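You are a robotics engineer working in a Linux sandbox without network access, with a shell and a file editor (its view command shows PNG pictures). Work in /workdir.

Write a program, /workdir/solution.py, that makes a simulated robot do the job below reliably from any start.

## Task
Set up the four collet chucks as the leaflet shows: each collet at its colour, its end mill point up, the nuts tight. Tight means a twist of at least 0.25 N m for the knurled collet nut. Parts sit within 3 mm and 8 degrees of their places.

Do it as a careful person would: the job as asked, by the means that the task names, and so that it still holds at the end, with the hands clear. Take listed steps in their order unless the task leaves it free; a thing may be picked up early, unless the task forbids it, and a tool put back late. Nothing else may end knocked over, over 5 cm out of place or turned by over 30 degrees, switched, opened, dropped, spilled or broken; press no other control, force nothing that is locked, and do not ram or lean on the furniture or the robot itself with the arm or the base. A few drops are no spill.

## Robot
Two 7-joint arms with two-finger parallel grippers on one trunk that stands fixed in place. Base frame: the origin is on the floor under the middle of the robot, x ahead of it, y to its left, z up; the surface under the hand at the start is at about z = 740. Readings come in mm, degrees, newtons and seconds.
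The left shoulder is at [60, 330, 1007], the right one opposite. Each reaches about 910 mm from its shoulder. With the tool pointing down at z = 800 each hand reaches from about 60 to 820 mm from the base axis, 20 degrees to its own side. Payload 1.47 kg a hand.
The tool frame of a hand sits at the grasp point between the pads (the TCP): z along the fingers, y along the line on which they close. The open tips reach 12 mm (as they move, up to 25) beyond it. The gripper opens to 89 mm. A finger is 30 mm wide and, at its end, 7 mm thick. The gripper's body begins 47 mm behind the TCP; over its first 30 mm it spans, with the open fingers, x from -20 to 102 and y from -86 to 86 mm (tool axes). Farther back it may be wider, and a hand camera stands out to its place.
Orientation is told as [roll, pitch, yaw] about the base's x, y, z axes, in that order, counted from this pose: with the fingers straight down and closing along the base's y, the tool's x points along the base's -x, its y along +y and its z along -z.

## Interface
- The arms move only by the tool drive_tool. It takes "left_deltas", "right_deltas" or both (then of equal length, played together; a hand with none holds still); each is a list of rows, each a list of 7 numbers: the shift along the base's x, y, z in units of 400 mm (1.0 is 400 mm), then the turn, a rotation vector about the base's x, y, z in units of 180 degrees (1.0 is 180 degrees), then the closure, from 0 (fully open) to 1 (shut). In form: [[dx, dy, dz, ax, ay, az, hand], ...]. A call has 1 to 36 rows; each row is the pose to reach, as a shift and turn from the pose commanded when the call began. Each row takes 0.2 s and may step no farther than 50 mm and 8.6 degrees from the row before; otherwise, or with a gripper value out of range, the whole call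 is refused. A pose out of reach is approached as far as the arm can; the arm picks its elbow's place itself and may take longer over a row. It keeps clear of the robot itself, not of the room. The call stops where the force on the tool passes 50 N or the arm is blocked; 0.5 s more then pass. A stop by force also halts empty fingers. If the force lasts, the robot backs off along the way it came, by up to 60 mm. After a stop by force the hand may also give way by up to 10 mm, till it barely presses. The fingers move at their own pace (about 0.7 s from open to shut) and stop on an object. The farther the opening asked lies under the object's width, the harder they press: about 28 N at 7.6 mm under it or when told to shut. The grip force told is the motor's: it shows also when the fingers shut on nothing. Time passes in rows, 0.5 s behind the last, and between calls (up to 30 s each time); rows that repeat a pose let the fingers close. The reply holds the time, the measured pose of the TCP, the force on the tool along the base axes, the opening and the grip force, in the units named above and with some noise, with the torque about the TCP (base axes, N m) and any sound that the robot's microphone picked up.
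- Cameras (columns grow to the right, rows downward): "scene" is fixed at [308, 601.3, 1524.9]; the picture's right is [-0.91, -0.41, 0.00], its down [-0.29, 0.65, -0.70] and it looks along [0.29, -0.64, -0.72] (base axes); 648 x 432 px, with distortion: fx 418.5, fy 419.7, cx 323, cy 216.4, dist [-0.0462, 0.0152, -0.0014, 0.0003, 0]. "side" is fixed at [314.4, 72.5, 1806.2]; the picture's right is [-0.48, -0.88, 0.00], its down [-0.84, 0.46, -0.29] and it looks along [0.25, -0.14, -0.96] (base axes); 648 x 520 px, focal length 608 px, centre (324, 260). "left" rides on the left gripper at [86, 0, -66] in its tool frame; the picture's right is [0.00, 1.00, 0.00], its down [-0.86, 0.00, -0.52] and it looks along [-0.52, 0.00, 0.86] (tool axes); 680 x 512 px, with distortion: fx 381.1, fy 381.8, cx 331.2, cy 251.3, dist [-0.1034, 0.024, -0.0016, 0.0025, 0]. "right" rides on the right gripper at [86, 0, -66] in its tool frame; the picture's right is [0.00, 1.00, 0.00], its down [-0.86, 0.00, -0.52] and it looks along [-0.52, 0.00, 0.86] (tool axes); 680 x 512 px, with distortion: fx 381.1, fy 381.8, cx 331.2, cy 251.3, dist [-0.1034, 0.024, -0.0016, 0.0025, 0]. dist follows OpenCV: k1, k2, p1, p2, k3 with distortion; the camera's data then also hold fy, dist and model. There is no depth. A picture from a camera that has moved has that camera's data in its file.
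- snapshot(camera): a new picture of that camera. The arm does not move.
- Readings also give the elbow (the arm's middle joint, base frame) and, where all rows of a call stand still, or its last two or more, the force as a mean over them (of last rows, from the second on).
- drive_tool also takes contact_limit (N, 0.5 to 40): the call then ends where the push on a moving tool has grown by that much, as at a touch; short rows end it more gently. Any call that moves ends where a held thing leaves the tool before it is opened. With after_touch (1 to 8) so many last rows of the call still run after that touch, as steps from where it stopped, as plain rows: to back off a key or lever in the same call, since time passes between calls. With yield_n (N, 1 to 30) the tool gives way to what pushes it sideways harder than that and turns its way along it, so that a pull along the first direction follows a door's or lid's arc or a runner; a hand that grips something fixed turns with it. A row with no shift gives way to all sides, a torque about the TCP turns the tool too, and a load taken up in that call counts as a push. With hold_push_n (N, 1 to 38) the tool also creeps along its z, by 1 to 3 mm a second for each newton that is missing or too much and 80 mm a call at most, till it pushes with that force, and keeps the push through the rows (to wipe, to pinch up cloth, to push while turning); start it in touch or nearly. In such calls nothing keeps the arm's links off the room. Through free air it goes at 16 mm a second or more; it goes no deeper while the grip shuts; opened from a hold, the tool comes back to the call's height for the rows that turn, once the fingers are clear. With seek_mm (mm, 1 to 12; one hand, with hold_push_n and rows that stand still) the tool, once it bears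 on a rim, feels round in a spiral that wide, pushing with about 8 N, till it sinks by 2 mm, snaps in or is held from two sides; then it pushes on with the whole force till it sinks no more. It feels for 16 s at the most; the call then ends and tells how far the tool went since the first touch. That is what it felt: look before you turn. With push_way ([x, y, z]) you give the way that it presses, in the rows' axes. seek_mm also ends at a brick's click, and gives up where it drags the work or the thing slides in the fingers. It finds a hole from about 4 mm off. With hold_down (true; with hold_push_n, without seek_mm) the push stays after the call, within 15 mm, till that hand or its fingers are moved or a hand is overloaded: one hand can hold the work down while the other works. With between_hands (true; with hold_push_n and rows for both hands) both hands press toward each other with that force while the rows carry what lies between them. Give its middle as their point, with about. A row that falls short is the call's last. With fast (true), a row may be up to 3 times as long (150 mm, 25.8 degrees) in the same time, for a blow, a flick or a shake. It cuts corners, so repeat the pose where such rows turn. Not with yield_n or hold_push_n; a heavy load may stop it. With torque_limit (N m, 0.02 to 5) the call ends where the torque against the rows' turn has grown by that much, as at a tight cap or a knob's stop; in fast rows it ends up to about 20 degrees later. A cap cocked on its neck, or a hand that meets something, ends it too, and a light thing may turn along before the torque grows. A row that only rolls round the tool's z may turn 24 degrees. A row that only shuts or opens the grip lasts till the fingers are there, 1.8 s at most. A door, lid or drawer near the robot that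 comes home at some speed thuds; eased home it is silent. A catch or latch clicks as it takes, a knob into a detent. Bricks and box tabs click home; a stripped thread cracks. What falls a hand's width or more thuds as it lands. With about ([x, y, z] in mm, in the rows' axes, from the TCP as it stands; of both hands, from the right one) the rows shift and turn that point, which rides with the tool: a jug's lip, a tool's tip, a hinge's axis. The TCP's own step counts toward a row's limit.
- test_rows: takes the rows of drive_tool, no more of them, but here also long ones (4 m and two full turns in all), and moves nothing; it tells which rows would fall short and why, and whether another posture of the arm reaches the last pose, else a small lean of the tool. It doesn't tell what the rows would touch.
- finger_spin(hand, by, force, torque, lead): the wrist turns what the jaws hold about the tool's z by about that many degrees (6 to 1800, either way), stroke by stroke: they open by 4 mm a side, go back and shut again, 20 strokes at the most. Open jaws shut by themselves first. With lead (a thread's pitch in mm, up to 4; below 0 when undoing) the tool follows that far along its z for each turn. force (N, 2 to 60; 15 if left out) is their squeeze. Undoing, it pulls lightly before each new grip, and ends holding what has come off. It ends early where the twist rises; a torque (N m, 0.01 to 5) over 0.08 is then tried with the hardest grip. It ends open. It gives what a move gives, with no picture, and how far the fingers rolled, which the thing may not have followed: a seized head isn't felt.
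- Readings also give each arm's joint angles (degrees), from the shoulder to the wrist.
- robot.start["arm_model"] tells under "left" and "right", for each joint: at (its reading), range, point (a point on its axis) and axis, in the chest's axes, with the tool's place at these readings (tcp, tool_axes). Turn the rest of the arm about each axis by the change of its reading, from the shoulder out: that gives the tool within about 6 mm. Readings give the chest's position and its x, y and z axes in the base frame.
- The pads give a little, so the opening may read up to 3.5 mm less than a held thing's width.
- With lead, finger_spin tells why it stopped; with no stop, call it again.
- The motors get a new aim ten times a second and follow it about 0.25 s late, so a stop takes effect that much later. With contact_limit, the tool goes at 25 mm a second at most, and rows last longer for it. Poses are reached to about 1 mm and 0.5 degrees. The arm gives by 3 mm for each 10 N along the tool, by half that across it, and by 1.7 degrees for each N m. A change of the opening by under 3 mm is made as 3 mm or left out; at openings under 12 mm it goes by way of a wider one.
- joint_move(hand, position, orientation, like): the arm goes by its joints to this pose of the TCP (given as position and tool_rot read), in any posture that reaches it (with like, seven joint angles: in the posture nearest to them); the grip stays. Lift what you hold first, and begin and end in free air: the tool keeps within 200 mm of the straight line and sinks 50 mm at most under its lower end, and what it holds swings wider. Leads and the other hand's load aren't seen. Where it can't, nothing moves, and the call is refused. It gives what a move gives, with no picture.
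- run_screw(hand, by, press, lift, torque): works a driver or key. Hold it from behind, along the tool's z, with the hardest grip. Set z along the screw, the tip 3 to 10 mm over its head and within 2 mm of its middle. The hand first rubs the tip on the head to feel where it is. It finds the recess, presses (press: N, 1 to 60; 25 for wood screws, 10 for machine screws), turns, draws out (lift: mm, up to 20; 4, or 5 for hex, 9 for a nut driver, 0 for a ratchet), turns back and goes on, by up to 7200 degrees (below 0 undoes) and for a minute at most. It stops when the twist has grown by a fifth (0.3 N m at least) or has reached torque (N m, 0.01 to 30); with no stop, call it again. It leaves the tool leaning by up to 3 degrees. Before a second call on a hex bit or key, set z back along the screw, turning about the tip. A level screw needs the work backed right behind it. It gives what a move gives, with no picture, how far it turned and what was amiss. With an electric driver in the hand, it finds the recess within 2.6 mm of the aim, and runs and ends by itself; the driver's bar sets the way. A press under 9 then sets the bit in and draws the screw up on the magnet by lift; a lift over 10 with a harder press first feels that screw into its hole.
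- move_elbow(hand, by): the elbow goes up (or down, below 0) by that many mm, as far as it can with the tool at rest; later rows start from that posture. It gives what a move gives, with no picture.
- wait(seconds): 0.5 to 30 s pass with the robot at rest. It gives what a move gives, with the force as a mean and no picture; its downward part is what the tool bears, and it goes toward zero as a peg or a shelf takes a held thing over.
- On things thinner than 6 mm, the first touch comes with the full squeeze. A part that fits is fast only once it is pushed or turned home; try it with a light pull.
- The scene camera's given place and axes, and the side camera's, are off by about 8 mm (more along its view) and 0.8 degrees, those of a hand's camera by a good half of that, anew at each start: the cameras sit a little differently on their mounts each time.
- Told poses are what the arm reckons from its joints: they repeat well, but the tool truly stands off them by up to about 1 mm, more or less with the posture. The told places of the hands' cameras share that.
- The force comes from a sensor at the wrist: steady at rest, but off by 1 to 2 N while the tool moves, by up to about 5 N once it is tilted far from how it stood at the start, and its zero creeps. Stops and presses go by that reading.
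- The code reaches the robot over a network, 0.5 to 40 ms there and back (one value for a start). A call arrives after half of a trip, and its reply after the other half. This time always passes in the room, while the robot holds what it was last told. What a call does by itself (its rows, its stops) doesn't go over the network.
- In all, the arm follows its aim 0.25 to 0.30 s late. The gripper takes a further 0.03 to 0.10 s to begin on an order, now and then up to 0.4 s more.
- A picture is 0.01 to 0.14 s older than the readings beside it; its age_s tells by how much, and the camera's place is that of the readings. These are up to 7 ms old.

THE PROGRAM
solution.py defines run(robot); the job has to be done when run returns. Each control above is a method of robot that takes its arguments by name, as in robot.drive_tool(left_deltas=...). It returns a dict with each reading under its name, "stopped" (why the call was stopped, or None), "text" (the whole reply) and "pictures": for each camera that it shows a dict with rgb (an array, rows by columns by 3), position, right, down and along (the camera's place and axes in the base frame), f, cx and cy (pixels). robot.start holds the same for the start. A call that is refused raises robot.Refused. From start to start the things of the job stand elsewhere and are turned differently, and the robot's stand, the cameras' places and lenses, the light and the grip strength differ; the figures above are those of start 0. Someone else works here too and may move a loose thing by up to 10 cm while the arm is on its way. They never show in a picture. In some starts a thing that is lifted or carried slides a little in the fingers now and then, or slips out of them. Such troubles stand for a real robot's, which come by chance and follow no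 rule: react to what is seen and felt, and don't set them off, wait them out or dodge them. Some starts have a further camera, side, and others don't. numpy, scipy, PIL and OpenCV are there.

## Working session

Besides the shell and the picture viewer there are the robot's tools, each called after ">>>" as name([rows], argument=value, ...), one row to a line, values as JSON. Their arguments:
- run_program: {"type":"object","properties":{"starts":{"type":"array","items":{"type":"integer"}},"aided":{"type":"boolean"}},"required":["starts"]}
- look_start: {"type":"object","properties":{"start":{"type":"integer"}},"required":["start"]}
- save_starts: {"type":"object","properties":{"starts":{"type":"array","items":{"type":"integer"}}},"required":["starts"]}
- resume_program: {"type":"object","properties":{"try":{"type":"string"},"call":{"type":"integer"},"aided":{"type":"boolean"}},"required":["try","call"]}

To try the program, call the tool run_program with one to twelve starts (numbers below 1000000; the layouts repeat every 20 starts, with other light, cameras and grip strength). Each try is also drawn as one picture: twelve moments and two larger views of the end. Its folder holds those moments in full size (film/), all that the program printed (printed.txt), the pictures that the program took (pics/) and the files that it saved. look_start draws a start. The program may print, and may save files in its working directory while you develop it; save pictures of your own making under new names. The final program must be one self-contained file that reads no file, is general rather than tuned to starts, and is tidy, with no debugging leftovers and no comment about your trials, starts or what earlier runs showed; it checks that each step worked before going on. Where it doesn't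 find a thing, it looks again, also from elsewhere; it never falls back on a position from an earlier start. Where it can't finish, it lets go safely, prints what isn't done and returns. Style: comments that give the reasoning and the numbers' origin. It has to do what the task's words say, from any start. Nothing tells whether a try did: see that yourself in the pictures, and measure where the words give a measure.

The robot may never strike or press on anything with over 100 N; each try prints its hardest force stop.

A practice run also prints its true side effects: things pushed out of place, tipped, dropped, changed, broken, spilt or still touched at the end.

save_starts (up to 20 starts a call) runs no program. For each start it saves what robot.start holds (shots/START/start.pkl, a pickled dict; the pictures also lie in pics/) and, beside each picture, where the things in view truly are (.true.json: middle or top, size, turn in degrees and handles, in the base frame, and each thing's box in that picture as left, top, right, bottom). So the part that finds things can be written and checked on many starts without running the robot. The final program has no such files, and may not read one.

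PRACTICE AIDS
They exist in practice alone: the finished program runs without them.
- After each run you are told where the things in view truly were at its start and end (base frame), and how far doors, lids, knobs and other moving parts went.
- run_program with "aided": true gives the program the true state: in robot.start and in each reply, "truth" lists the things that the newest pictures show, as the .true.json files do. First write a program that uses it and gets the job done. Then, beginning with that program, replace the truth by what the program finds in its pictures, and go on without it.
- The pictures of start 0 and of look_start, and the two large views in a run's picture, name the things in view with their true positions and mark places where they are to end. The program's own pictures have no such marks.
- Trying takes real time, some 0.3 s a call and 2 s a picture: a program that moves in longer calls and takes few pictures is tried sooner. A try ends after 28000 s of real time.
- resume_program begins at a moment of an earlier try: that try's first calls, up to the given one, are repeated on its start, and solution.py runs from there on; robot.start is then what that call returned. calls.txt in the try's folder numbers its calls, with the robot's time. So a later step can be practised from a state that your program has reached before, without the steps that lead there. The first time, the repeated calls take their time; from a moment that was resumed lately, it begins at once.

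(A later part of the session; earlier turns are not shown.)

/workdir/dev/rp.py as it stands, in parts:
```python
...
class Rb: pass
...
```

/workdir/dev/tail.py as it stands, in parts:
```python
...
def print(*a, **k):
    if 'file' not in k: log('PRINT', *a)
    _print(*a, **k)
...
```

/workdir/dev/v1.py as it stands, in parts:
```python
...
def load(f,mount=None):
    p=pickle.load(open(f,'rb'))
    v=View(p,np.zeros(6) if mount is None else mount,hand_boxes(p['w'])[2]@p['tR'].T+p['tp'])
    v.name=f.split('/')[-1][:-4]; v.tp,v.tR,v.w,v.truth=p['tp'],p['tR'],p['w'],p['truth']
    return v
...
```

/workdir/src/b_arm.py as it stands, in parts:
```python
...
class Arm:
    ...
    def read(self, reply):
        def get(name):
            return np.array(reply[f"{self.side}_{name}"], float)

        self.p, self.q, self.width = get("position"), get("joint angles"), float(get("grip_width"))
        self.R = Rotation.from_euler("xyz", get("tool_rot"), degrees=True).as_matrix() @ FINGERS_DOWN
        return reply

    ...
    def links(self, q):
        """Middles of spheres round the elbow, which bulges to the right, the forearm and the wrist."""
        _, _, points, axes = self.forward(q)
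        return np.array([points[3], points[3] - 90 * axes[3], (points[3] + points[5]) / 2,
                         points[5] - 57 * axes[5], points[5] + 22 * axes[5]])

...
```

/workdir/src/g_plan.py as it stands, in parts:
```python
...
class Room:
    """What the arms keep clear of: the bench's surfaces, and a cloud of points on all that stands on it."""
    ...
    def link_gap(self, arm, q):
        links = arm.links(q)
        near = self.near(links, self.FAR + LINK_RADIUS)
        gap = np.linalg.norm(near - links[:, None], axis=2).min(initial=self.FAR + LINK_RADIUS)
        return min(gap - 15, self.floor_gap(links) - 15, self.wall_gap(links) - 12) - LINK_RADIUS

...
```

View /workdir/dev/v.png

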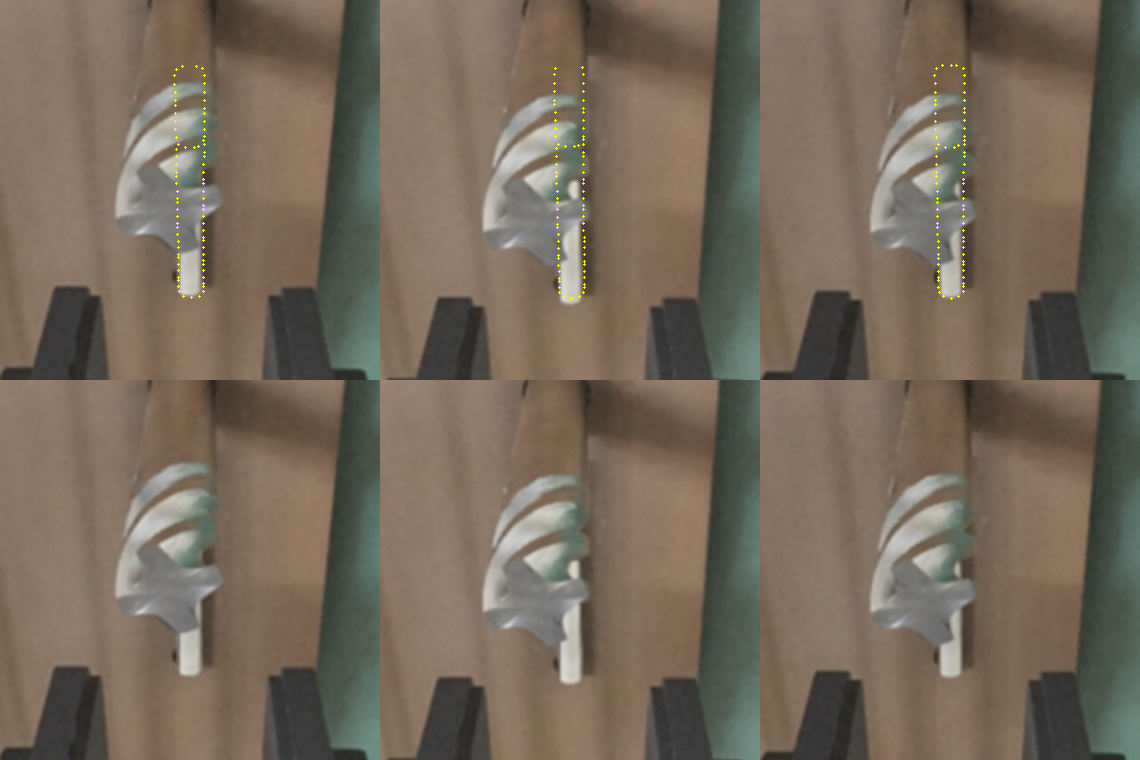

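```bash
cd /workdir && sed -n "566,612p;700,850p" runs/016_start11/log.txt | grep -v "ODD\|posture off\|locate\|park \|bring_block\|survey\|advance\| take \|finger_spin\|track" | sed 's/l changed by.*//; s/  */ /g; s/; the commanded.*//' | cut -c1-220
```

```text
 691 967.9 confirm 0.63 [-0.5 -0.6 0. ] err[0.2 1.7 0. ] T0
 694 974.0 close_on = None w41.9 off[-0.2 0.2 0.5] 
 695 975.1 put_in right 1
 696 976.5 drive_tool {} [571.5, -276.0, 842.2] F [0.1, -0.1, 0.1] M [0.0, 0.01, 0.0] w 10.8 stopped in row 1 (right hand): the held thing left the tool
 696 976.5 PRINT nut for the yellow socket: the part slipped out of the right hand; looking again
 737 1020.0 take_stock = None <red mill [ 699.1 -386.1 758.2] t90 s0.86> <nut [ 510.3 -364.3 751. ] t0 s0.83> <nut [ 482.2 -480.7 751. ] t180 s0.78> | weakest 0.78 missing {} cpu3.6
 737 1020.0 plan <nut [ 572.2 -345.1 767. ] t0 s0.80!> 1
 737 1020.0 = (right [c1.0 [ 572.2 -345.1 782.7] z[ 0 0 -10] q[ -2 18 0 117 0 44 -5]] G(nut foot[-0. -0. 26.7] ax[ 0. 0. -57.3] o62)) 
 740 1029.3 confirm 0.58 [-1. -0.1 0. ] err[0.5 1.4 0. ] T0
 743 1034.4 close_on = None w41.9 off[ 0.1 0.6 -0.2] 
 744 1035.7 put_in right 1
 745 1037.7 joint_move {} [588.0, -227.5, 912.4] F [-0.6, 2.9, 2.8] M [-0.28, -0.08, 0.03] w 0.0 stopped (right hand): the held thing left the tool
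 745 1037.7 PRINT nut for the yellow socket: the part slipped out of the right hand; looking again
 848 1342.9 height_seen = -0.15 mark 0.37 err[ 0.2 1.6 -0.1] T0 
 848 1342.9 inspect <nut [ 655.5 -230.9 756.9] t143 s0.84>
 856 1355.1 take_stock = None <red mill [ 698.7 -385.2 757.5] t94 s0.85> <nut [ 481.9 -480.9 751. ] t180 s0.81> <nut [ 655.4 -230.9 757. ] t142 s0.77> | weakest 9.00 missing {} 
 856 1355.1 plan <nut [ 655.4 -230.9 757. ] t142 s0.77!> 3
 856 1355.1 inspect <nut [ 481.9 -480.9 751. ] t180 s0.81>
 862 1366.7 take_stock = None <red mill [ 698.7 -385.2 757.5] t94 s0.85> <nut [ 481. -481.1 751. ] t180 s0.74> | weakest 0.77 missing {} 
 862 1366.7 plan <nut [ 655.4 -230.9 757. ] t142 s0.77!> 3
 862 1366.7 plan <nut [ 481. -481.1 751. ] t180 s0.74!> 3
 862 1366.7 plan <nut [ 655.4 -230.9 757. ] t142 s0.77!> None
 862 1366.7 = (right [c4.3 [ 658.7 -228.1 777. ] z[-1 4 -9] q[ 2 43 0 79 25 68 -98]] G(nut foot[-0.9 -0. 12.2] ax[-49.6 -0. 28.6] o62)) cpu5.3
 866 1377.9 confirm 0.57 [-1.1 -0.5 0. ] err[-0.7 0.5 -1. ] T142
 871 1384.9 PRINT nut for the blue socket: the right hand found 43.7 mm in place of 42.0; looking again
 914 1430.5 take_stock = None <red mill [ 698.8 -386.7 758.1] t91 s0.88> <nut [ 481.8 -480.8 751. ] t180 s0.77> <nut [ 655.3 -231.2 757.1] t142 s0.86> | weakest 9.00 missing {} cpu3.3
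 914 1430.5 inspect <nut [ 655.3 -231.2 757.1] t142 s0.86>
 920 1446.3 take_stock = None <red mill [ 698.8 -386.7 758.1] t91 s0.88> <nut [ 481.8 -480.8 751. ] t180 s0.77> <nut [ 655.2 -231.4 757.3] t145 s0.80> | weakest 9.00 missing {} 
 920 1446.3 plan <nut [ 655.2 -231.4 757.3] t145 s0.80!> 3
 920 1446.3 = (right [c17.5 [ 648.4 -243.5 776.7] z[ 3 8 -6] q[ -6 31 0 112 79 54 -144]] G(nut foot[ 2.5 0. 22.3] ax[-57.3 -0. -0. ] o53)) cpu1.1
 924 1451.5 confirm 0.66 [-1.7 -0.4 0. ] err[-1.5 0.3 -0.7] T142
 927 1456.3 close_on = None w40.0 off[ 0.2 -0.3 0.8] 
 928 1457.5 put_in right 3
 934 1469.2 lower right 3 [c8.7 [ 693.2 -116.2 852. ] z[ 6 -8 0] q[ 41 55 0 72 -85 96 -52]]
 935 1469.2 check_hold = (0.35 0.63) G(nut foot[ 5.8 0. 22.9] ax[-57.2 -0. -2.7] o53) err[-1.7 5.1 -2.9] T2 
 948 1489.5 drive_tool {'contact_limit': 4.0} [692.6, -117.2, 902.6] F [0.9, -1.2, 0.3] M [0.01, 0.0, -0.04] w 40.0 
 949 1506.7 drive_tool {'hold_push_n': 5, 'seek_mm': 4} [693.0, -116.5, 902.6] F [0.4, -1.5, 4.1] M [-0.04, -0.03, -0.04] w 40.0 None 
 950 1507.7 = False cpu1.7
 950 1507.7 lower right 3 [c8.7 [ 693.2 -116.2 852. ] z[ 6 -8 0] q[ 41 55 0 72 -85 96 -52]]
 951 1507.7 check_hold = (0.63 0.63) G(nut foot[ 5.8 0. 22.9] ax[-57.2 -0. -2.7] o53) err[-2.1 4.9 -3. ] T0 
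 964 1527.8 drive_tool {'contact_limit': 4.0} [693.4, -117.3, 902.5] F [1.4, -1.5, 0.2] M [0.02, -0.01, -0.03] w 37.5 
 965 1545.0 drive_tool {'hold_push_n': 5, 'seek_mm': 4} [694.9, -117.5, 902.4] F [0.2, -1.1, 4.6] M [-0.06, -0.04, -0.03] w 37.5 None 
 966 1545.9 = False cpu1.4
 966 1545.9 lower right 3 [c8.7 [ 693.2 -116.2 852. ] z[ 6 -8 0] q[ 41 55 0 72 -85 96 -52]]
 967 1545.9 check_hold = (0.33 0.51) G(nut foot[ 8.3 0. 23.2] ax[-57. -0. -5.5] o53) err[-4.1 9.9 -5.9] T1 
 980 1564.1 drive_tool {'contact_limit': 4.0} [694.5, -118.5, 903.7] F [1.0, -1.3, 0.2] M [0.02, 0.0, -0.04] w 37.5 
 981 1581.3 drive_tool {'hold_push_n': 5, 'seek_mm': 4} [695.2, -118.6, 903.8] F [0.7, -1.8, 4.1] M [0.01, 0.01, -0.02] w 37.5 None 
 982 1582.4 = False cpu1.3
 982 1582.4 PRINT nut for the blue socket: the nut doesn't go into the blue socket; looking again
 982 1582.4 set_down right
 986 1589.9 drive_tool {'contact_limit': 4.0} [401.5, 4.6, 791.8] F [1.0, 0.1, 0.4] M [-0.03, 0.11, 0.0] w 37.5 
 988 1591.8 let_go = <nut [401.3 4.2 769.5] t90 s0.00> 
1030 1635.4 take_stock = None <red mill [ 699.7 -386.6 757.6] t92 s0.86> <nut [ 482. -481.2 751. ] t180 s0.82> <nut [397.8 2.8 760.9] t91 s0.78> | weakest 9.00 missing {} cpu3.7
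1030 1635.4 inspect <nut [397.8 2.8 760.9] t91 s0.78>
1039 1654.7 take_stock = None <red mill [ 699.7 -386.6 757.6] t92 s0.86> <nut [ 482. -481.2 751. ] t180 s0.82> <nut [397. 1.6 760.8] t91 s0.74> | weakest 9.00 missing {} 
1039 1654.7 plan <nut [397. 1.6 760.8] t91 s0.74!> 3
1039 1654.7 = (right [c2.3 [382.8 -11.7 769.8] z[ 5 5 -7] q[ 46 15 0 162 3 -43 0]] G(nut foot[15. 0. 27.9] ax[-40.5 -0. -40.5] o62)) cpu5.8
1045 1669.5 confirm 0.45 [-2.1 1.6 0. ] err[-2.1 1.2 -0.2] T90
1048 1674.8 close_on = None w41.2 off[-0.5 0.7 0.2] 
1049 1675.9 put_in right 3
1054 1685.0 lower right 3 [c1.9 [ 707.2 -144.9 880.2] z[ 0 7 -7] q[ 2 42 0 67 47 78 75]]
1055 1685.0 check_hold = (0.43 0.81) G(nut foot[14.8 -0. 27. ] ax[-37.7 0. -43.1] o62) err[-0. -0.4 -0.2] T1 
1057 1686.1 REFUSED joint_move it found no way there; nothing moved {'hand': 'right', 'position': [np.float64(663.2329192968925), np.float64(-190.16887702221095), np.float64(948.5397720921576)], 'orientation': [np.float6
1058 1686.1 REFUSED joint_move it found no way there; nothing moved {'hand': 'right', 'position': [np.float64(662.6991755113015), np.float64(-190.7028933760646), np.float64(973.4316227827562)], 'orientation': [np.float64
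1059 1686.1 REFUSED joint_move it found no way there; nothing moved {'hand': 'right', 'position': [np.float64(662.6991755113015), np.float64(-190.7028933760646), np.float64(973.4316227827562)], 'orientation': [np.float64
1059 1686.1 PRINT nut for the blue socket: the right arm finds no clear way; looking again
1059 1686.1 set_down right
1063 1694.1 drive_tool {'contact_limit': 4.0} [405.9, 7.8, 769.8] F [0.0, 1.1, 0.9] M [-0.17, -0.05, 0.1] w 41.2 
1065 1696.0 let_go = <nut [400.1 4.5 750.7] t0 s0.00> 
```

```bash
cd /workdir && grep -h REFUSED runs/01[56]*/log.txt | sed 's/np.float64//g; s/\([0-9]\)\.[0-9]*/\1/g; s/[()]//g; s/  */ /g' | cut -c1-260 | uniq -c -f3 | head -30; grep -c "posture off" runs/01[56]*/log.txt; grep -h "posture off" runs/016_start11/log.txt | head
```

```text
      1 1057 1686 REFUSED joint_move it found no way there; nothing moved {'hand': 'right', 'position': [663, -190, 948], 'orientation': [24, 28, -60], 'like': [2, 22, 0, 97, 43, 56, -134]}
      2 1058 1686 REFUSED joint_move it found no way there; nothing moved {'hand': 'right', 'position': [662, -190, 973], 'orientation': [24, 28, -60], 'like': [26, 23, -30, 95, 53, 65, -137]}
      1  146 226 REFUSED joint_move it found no way there; nothing moved {'hand': 'right', 'position': [461, 302, 828], 'orientation': [0, -45, 15], 'like': [63, 49, 0, 78, -64, 35, -82]}
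      1  148 228 REFUSED joint_move it found no way there; nothing moved {'hand': 'right', 'position': [461, 302, 878], 'orientation': [0, -45, 15], 'like': [84, 48, -30, 82, -30, 27, -102]}
      1  158 241 REFUSED joint_move it found no way there; nothing moved {'hand': 'right', 'position': [591, 183, 909], 'orientation': [21, -5, -50], 'like': [55, 43, -14, 71, 3, 45, -85]}
      1  160 242 REFUSED joint_move it found no way there; nothing moved {'hand': 'right', 'position': [373, 174, 872], 'orientation': [31, 16, -60], 'like': [73, 17, -14, 129, 4, -1, -57]}
      2  161 242 REFUSED joint_move it found no way there; nothing moved {'hand': 'right', 'position': [372, 163, 865], 'orientation': [27, 19, -64], 'like': [56, 16, 0, 130, -2, -0, -51]}
      1  163 242 REFUSED joint_move it found no way there; nothing moved {'hand': 'right', 'position': [373, 174, 872], 'orientation': [31, 16, -60], 'like': [73, 17, -14, 129, 4, -1, -57]}
      2  164 242 REFUSED joint_move it found no way there; nothing moved {'hand': 'right', 'position': [372, 163, 865], 'orientation': [27, 19, -64], 'like': [56, 16, 0, 130, -2, -0, -51]}
      1  166 242 REFUSED joint_move it found no way there; nothing moved {'hand': 'right', 'position': [373, 174, 872], 'orientation': [31, 16, -60], 'like': [73, 17, -14, 129, 4, -1, -57]}
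      2  167 242 REFUSED joint_move it found no way there; nothing moved {'hand': 'right', 'position': [372, 163, 865], 'orientation': [27, 19, -64], 'like': [56, 16, 0, 130, -2, -0, -51]}
      1  169 242 REFUSED joint_move it found no way there; nothing moved {'hand': 'right', 'position': [373, 174, 872], 'orientation': [31, 16, -60], 'like': [73, 17, -14, 129, 4, -1, -57]}
      2  170 242 REFUSED joint_move it found no way there; nothing moved {'hand': 'right', 'position': [372, 163, 865], 'orientation': [27, 19, -64], 'like': [56, 16, 0, 130, -2, -0, -51]}
      1  172 242 REFUSED joint_move it found no way there; nothing moved {'hand': 'right', 'position': [373, 174, 872], 'orientation': [31, 16, -60], 'like': [73, 17, -14, 129, 4, -1, -57]}
      2  173 242 REFUSED joint_move it found no way there; nothing moved {'hand': 'right', 'position': [372, 163, 865], 'orientation': [27, 19, -64], 'like': [56, 16, 0, 130, -2, -0, -51]}
      1  175 242 REFUSED joint_move it found no way there; nothing moved {'hand': 'right', 'position': [373, 174, 872], 'orientation': [31, 16, -60], 'like': [73, 17, -14, 129, 4, -1, -57]}
      2  176 242 REFUSED joint_move it found no way there; nothing moved {'hand': 'right', 'position': [372, 163, 865], 'orientation': [27, 19, -64], 'like': [56, 16, 0, 130, -2, -0, -51]}
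      1  178 242 REFUSED joint_move it found no way there; nothing moved {'hand': 'right', 'position': [373, 174, 872], 'orientation': [31, 16, -60], 'like': [73, 17, -14, 129, 4, -1, -57]}
      2  179 242 REFUSED joint_move it found no way there; nothing moved {'hand': 'right', 'position': [372, 163, 865], 'orientation': [27, 19, -64], 'like': [56, 16, 0, 130, -2, -0, -51]}
      1  181 242 REFUSED joint_move it found no way there; nothing moved {'hand': 'right', 'position': [373, 174, 872], 'orientation': [31, 16, -60], 'like': [73, 17, -14, 129, 4, -1, -57]}
      2  182 242 REFUSED joint_move it found no way there; nothing moved {'hand': 'right', 'position': [372, 163, 865], 'orientation': [27, 19, -64], 'like': [56, 16, 0, 130, -2, -0, -51]}
      1  184 242 REFUSED joint_move it found no way there; nothing moved {'hand': 'right', 'position': [373, 174, 872], 'orientation': [31, 16, -60], 'like': [73, 17, -14, 129, 4, -1, -57]}
      2  185 242 REFUSED joint_move it found no way there; nothing moved {'hand': 'right', 'position': [372, 163, 865], 'orientation': [27, 19, -64], 'like': [56, 16, 0, 130, -2, -0, -51]}
      1  187 242 REFUSED joint_move it found no way there; nothing moved {'hand': 'right', 'position': [373, 174, 872], 'orientation': [31, 16, -60], 'like': [73, 17, -14, 129, 4, -1, -57]}
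      2  188 242 REFUSED joint_move it found no way there; nothing moved {'hand': 'right', 'position': [372, 163, 865], 'orientation': [27, 19, -64], 'like': [56, 16, 0, 130, -2, -0, -51]}
      1  190 242 REFUSED joint_move it found no way there; nothing moved {'hand': 'right', 'position': [373, 174, 872], 'orientation': [31, 16, -60], 'like': [73, 17, -14, 129, 4, -1, -57]}
      2  191 242 REFUSED joint_move it found no way there; nothing moved {'hand': 'right', 'position': [372, 163, 865], 'orientation': [27, 19, -64], 'like': [56, 16, 0, 130, -2, -0, -51]}
      1  193 242 REFUSED joint_move it found no way there; nothing moved {'hand': 'right', 'position': [373, 174, 872], 'orientation': [31, 16, -60], 'like': [73, 17, -14, 129, 4, -1, -57]}
      2  194 242 REFUSED joint_move it found no way there; nothing moved {'hand': 'right', 'position': [372, 163, 865], 'orientation': [27, 19, -64], 'like': [56, 16, 0, 130, -2, -0, -51]}
      1  196 242 REFUSED joint_move it found no way there; nothing moved {'hand': 'right', 'position': [373, 174, 872], 'orientation': [31, 16, -60], 'like': [73, 17, -14, 129, 4, -1, -57]}
runs/015_start1/log.txt:3
runs/015_start3/log.txt:1
runs/016_start11/log.txt:8
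runs/016_start12/log.txt:2
runs/016_start13/log.txt:1
runs/016_start18/log.txt:9
runs/016_start19/log.txt:6
runs/016_start4/log.txt:8
runs/016_start6/log.txt:1
runs/016_start7/log.txt:28
  30   39.0   posture off [ 25.  -0. -24.  -0.  -0.   1.   0.] [  6.  -1.   0. 135. -75.  51. 111.]
 295  436.5   posture off [ 18.  -0. -18.   0.   0.  -0.  -0.] [ -9.   1.   0. 131.   0.  18.  -0.]
 445  639.1   posture off [ 18.  -0. -18.   0.   2.   0.  -2.] [ -9.   1.   0. 131.   0.  18.  -0.]
 499  709.8   posture off [ 19.   0. -19.  -0.   0.  -0.  -0.] [ -9.   1.   0. 131.   0.  18.  -0.]
 605  846.9   posture off [ 19.   0. -19.   0.   1.  -0.  -0.] [ -9.   1.   0. 131.   0.  18.  -0.]
 704  985.2   posture off [ 18.   0. -18.  -0.   0.   0.  -0.] [ -9.   1.   0. 131.   0.  18.  -0.]
 745 1037.7    posture off [-11.   3.   2.   9.  -0. -13. -30.] [20. 12.  0. 98. -0. 70. 62.]
 881 1395.5   posture off [ 19.   0. -19.  -0.   1.  -0.  -1.] [ -9.   1.   0. 131.   0.  18.  -0.]
```

```bash
cd /workdir && cat > dev/t1.py <<'EOF'
exec(open('dev/rp.py').read())
for s in range(20):
    r=Rb(); r.start=pickle.load(open(f'shots/{s}/start.pkl','rb')); J=Job(r); room=Room(J.bench)
    print(s,*[f"{a.side} {a.q.round().astype(int)} p{a.p.round().astype(int)} gap {room.link_gap(a,a.q):.0f} y{np.abs(a.links(a.q)[:,1]).max():.0f}" for a in J.arms])
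print(J.arms[0].limits)
EOF
python3 dev/t1.py; head -30 runs/016_start4/log.txt | sed 's/  */ /g'| cut -c1-230
```

```text
0 left [  37  -11    2  108    0   83 -141] p[ 386   63 1096] gap 25 y331 right [-63 -44  35 122  24  96 146] p[ 366 -366 1107] gap 25 y370
1 left [  42   -8  -13  117   -2   70 -150] p[ 446  122 1014] gap 25 y331 right [  18  -25   -2  122   -1   83 -164] p[ 396 -239 1085] gap -17 y442
2 left [  32   13   12   89   -3   79 -136] p[ 461  -37 1042] gap 25 y259 right [-67 -16  43 122  12  70 151] p[ 454 -465 1008] gap -53 y478
3 left [  27    2    8  109    0   69 -145] p[ 460   55 1003] gap 25 y296 right [-49 -35  40 126  22  83 163] p[ 409 -304 1051] gap 25 y336
4 left [  34   -8    6  107    1   82 -140] p[ 389   45 1086] gap 25 y320 right [  45  -22  -26  116  -10   84 -159] p[ 429 -254 1091] gap -53 y478
5 left [  43    3    5  100    0   77 -132] p[ 390  -38 1051] gap 25 y281 right [-61 -34  35 120  18  88 148] p[ 397 -405 1090] gap 12 y413
6 left [  27   -5    3  117    0   68 -150] p[ 451  107 1002] gap 25 y316 right [-53 -32  42 127  21  79 160] p[ 425 -333 1034] gap 25 y361
7 left [  29    1    6  103    0   76 -146] p[ 459   56 1047] gap 25 y298 right [-60 -41  32 126  20  90 146] p[ 363 -392 1085] gap 25 y396
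8 left [  48  -11  -20  113   -4   78 -150] p[ 441  140 1059] gap 25 y348 right [-64 -36  51 120  27  85 159] p[ 440 -303 1053] gap 25 y329
9 left [  33   -7    8  106    1   81 -139] p[ 390   37 1081] gap 25 y316 right [-61 -32  40 114  20  91 155] p[ 421 -365 1107] gap 25 y384
10 left [  26    7   12   86   -2   87 -141] p[ 463   20 1106] gap 25 y282 right [-67 -23  35 120  13  80 143] p[ 410 -493 1060] gap -67 y492
11 left [  42   16    3   87   -1   77 -135] p[ 458  -63 1024] gap 25 y240 right [-70 -26  43 115  18  85 148] p[ 433 -433 1083] gap -17 y442
12 left [  28   -5    3  109    0   76 -150] p[ 453   99 1049] gap 25 y315 right [-52 -39  38 119  23  94 161] p[ 391 -297 1106] gap 25 y326
13 left [  25    5   13  100   -1   75 -142] p[ 462   24 1032] gap 25 y287 right [-69 -20  44 122  14  73 149] p[ 448 -457 1019] gap -42 y467
14 left [  24    3   11  112   -1   66 -145] p[460  54 980] gap 25 y295 right [-56 -33  40 128  21  79 155] p[ 416 -360 1036] gap 25 y380
15 left [   6    5   23  101   -2   75 -151] p[ 504   95 1033] gap 25 y302 right [-54 -49  40 127  29  93 157] p[ 371 -278 1073] gap 25 y303
16 left [  25    8   15   92   -2   81 -140] p[ 463    7 1066] gap 25 y280 right [-59 -33  40 121  21  86 155] p[ 420 -359 1074] gap 25 y379
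17 left [  37   14    7   97   -2   69 -136] p[461 -40 980] gap 25 y252 right [-62 -39  34 123  20  91 146] p[ 375 -397 1094] gap 25 y400
18 left [  26    7   13   87   -2   86 -141] p[ 463   17 1099] gap 25 y281 right [-74 -30  42 120  20  84 142] p[ 411 -452 1068] gap -24 y449
19 left [  30   10   11   81   -2   89 -139] p[ 463   -4 1109] gap 25 y269 right [  54  -37  -30  124  -18   89 -150] p[ 375 -272 1090] gap -109 y534
[[-175.  175.]
 [-116.  118.]
 [-175.  175.]
 [  -3.  181.]
 [-175.  175.]
 [ -95.  178.]
 [-175.  175.]]
 0 0.0 survey 0
 0 0.0 park right
 1 3.5 posture off [ 40. 14. -24. -8. -13. -5. -54.] [ -2. -37. 2. 125. 7. 89. -93.]
 1 3.5 joint_move {} [424.3, -260.0, 1093.3] F [0.0, -0.2, 0.1] M [0.02, -0.01, 0.01] w 88.8 d (right hand): the arm was blocked (forearm on something outside); the commanded pose is now the measured one 
 1 3.5 ODD {'the right forearm leant on something, up to 47 N': '', 'hardest press of base, trunk or arm so far': '47 N', 'stops so far': 1, 'stopped (right hand)': 'the arm was blocked (forearm on something outside); the commande
 1 3.5 PRINT chuck for the red socket: the right arm was stopped: stopped (right hand): the arm was blocked (forearm on something outside); the commanded pose is now the measured one; looking again
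 1 3.5 survey 0
 1 3.5 park right
 2 5.3 posture off [ 43. 15. -26. -8. -14. -6. -56.] [ -6. -37. 4. 125. 8. 88. -88.]
 2 5.3 joint_move {} [428.6, -258.3, 1089.2] F [-0.1, -0.2, 0.0] M [0.03, -0.01, 0.0] w 88.8 d (right hand): the arm was blocked (forearm on something outside); the commanded pose is now the measured one 
 2 5.3 ODD {'the right forearm leant on something, up to 47 N': '', 'hardest press of base, trunk or arm so far': '47 N', 'stops so far': 2, 'stopped (right hand)': 'the arm was blocked (forearm on something outside); the commande
 2 5.3 PRINT chuck for the red socket: the right arm was stopped: stopped (right hand): the arm was blocked (forearm on something outside); the commanded pose is now the measured one; looking again
 2 5.3 survey 25
 2 5.3 park right
 3 7.2 posture off [ 39. 15. -23. -8. -12. -6. -52.] [ -6. -37. 4. 126. 9. 88. -86.]
 3 7.2 joint_move {} [428.9, -253.6, 1087.6] F [-0.2, -0.1, 0.2] M [0.02, -0.03, 0.0] w 88.8 d (right hand): the arm was blocked (forearm on something outside); the commanded pose is now the measured one 
 3 7.2 ODD {'the right forearm leant on something, up to 114 N': '', 'hardest press of base, trunk or arm so far': '111 N', 'stops so far': 3, 'stopped (right hand)': 'the arm was blocked (forearm on something outside); the comman
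 3 7.2 PRINT chuck for the red socket: the right arm was stopped: stopped (right hand): the arm was blocked (forearm on something outside); the commanded pose is now the measured one; looking again
 3 7.2 survey 25
 3 7.2 park right
 4 8.3 posture off [ 37. 13. -22. -7. -12. -5. -49.] [ -8. -36. 6. 126. 10. 87. -83.]
 4 8.3 joint_move {} [422.4, -259.6, 1092.0] F [-0.3, 0.1, -0.1] M [-0.02, -0.04, 0.0] w 88.8 d (right hand): the arm was blocked (forearm on something outside); the commanded pose is now the measured one 
 4 8.3 ODD {'the right forearm leant on something, up to 31 N': '', 'hardest press of base, trunk or arm so far': '111 N', 'stops so far': 4, 'stopped (right hand)': 'the arm was blocked (forearm on something outside); the command
 4 8.3 PRINT chuck for the red socket: the right arm was stopped: stopped (right hand): the arm was blocked (forearm on something outside); the commanded pose is now the measured one; looking again
 4 8.3 survey 0
 4 8.3 park right
 5 10.5 posture off [ 38. 15. -22. -7. -12. -6. -47.] [-10. -37. 7. 126. 10. 88. -80.]
 5 10.5 joint_move {} [425.1, -250.8, 1086.6] F [-0.3, 0.1, 0.2] M [-0.03, -0.04, 0.0] w 88.8 d (right hand): the arm was blocked (forearm on something outside); the commanded pose is now the measured one 
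 5 10.5 ODD {'the right forearm leant on something, up to 87 N': '', 'hardest press of base, trunk or arm so far': '111 N', 'stops so far': 5, 'stopped (right hand)': 'the arm was blocked (forearm on something outside); the comman
 5 10.5 PRINT chuck for the red socket: the right arm was stopped: stopped (right hand): the arm was blocked (forearm on something outside); the commanded pose is now the measured one; looking again
```

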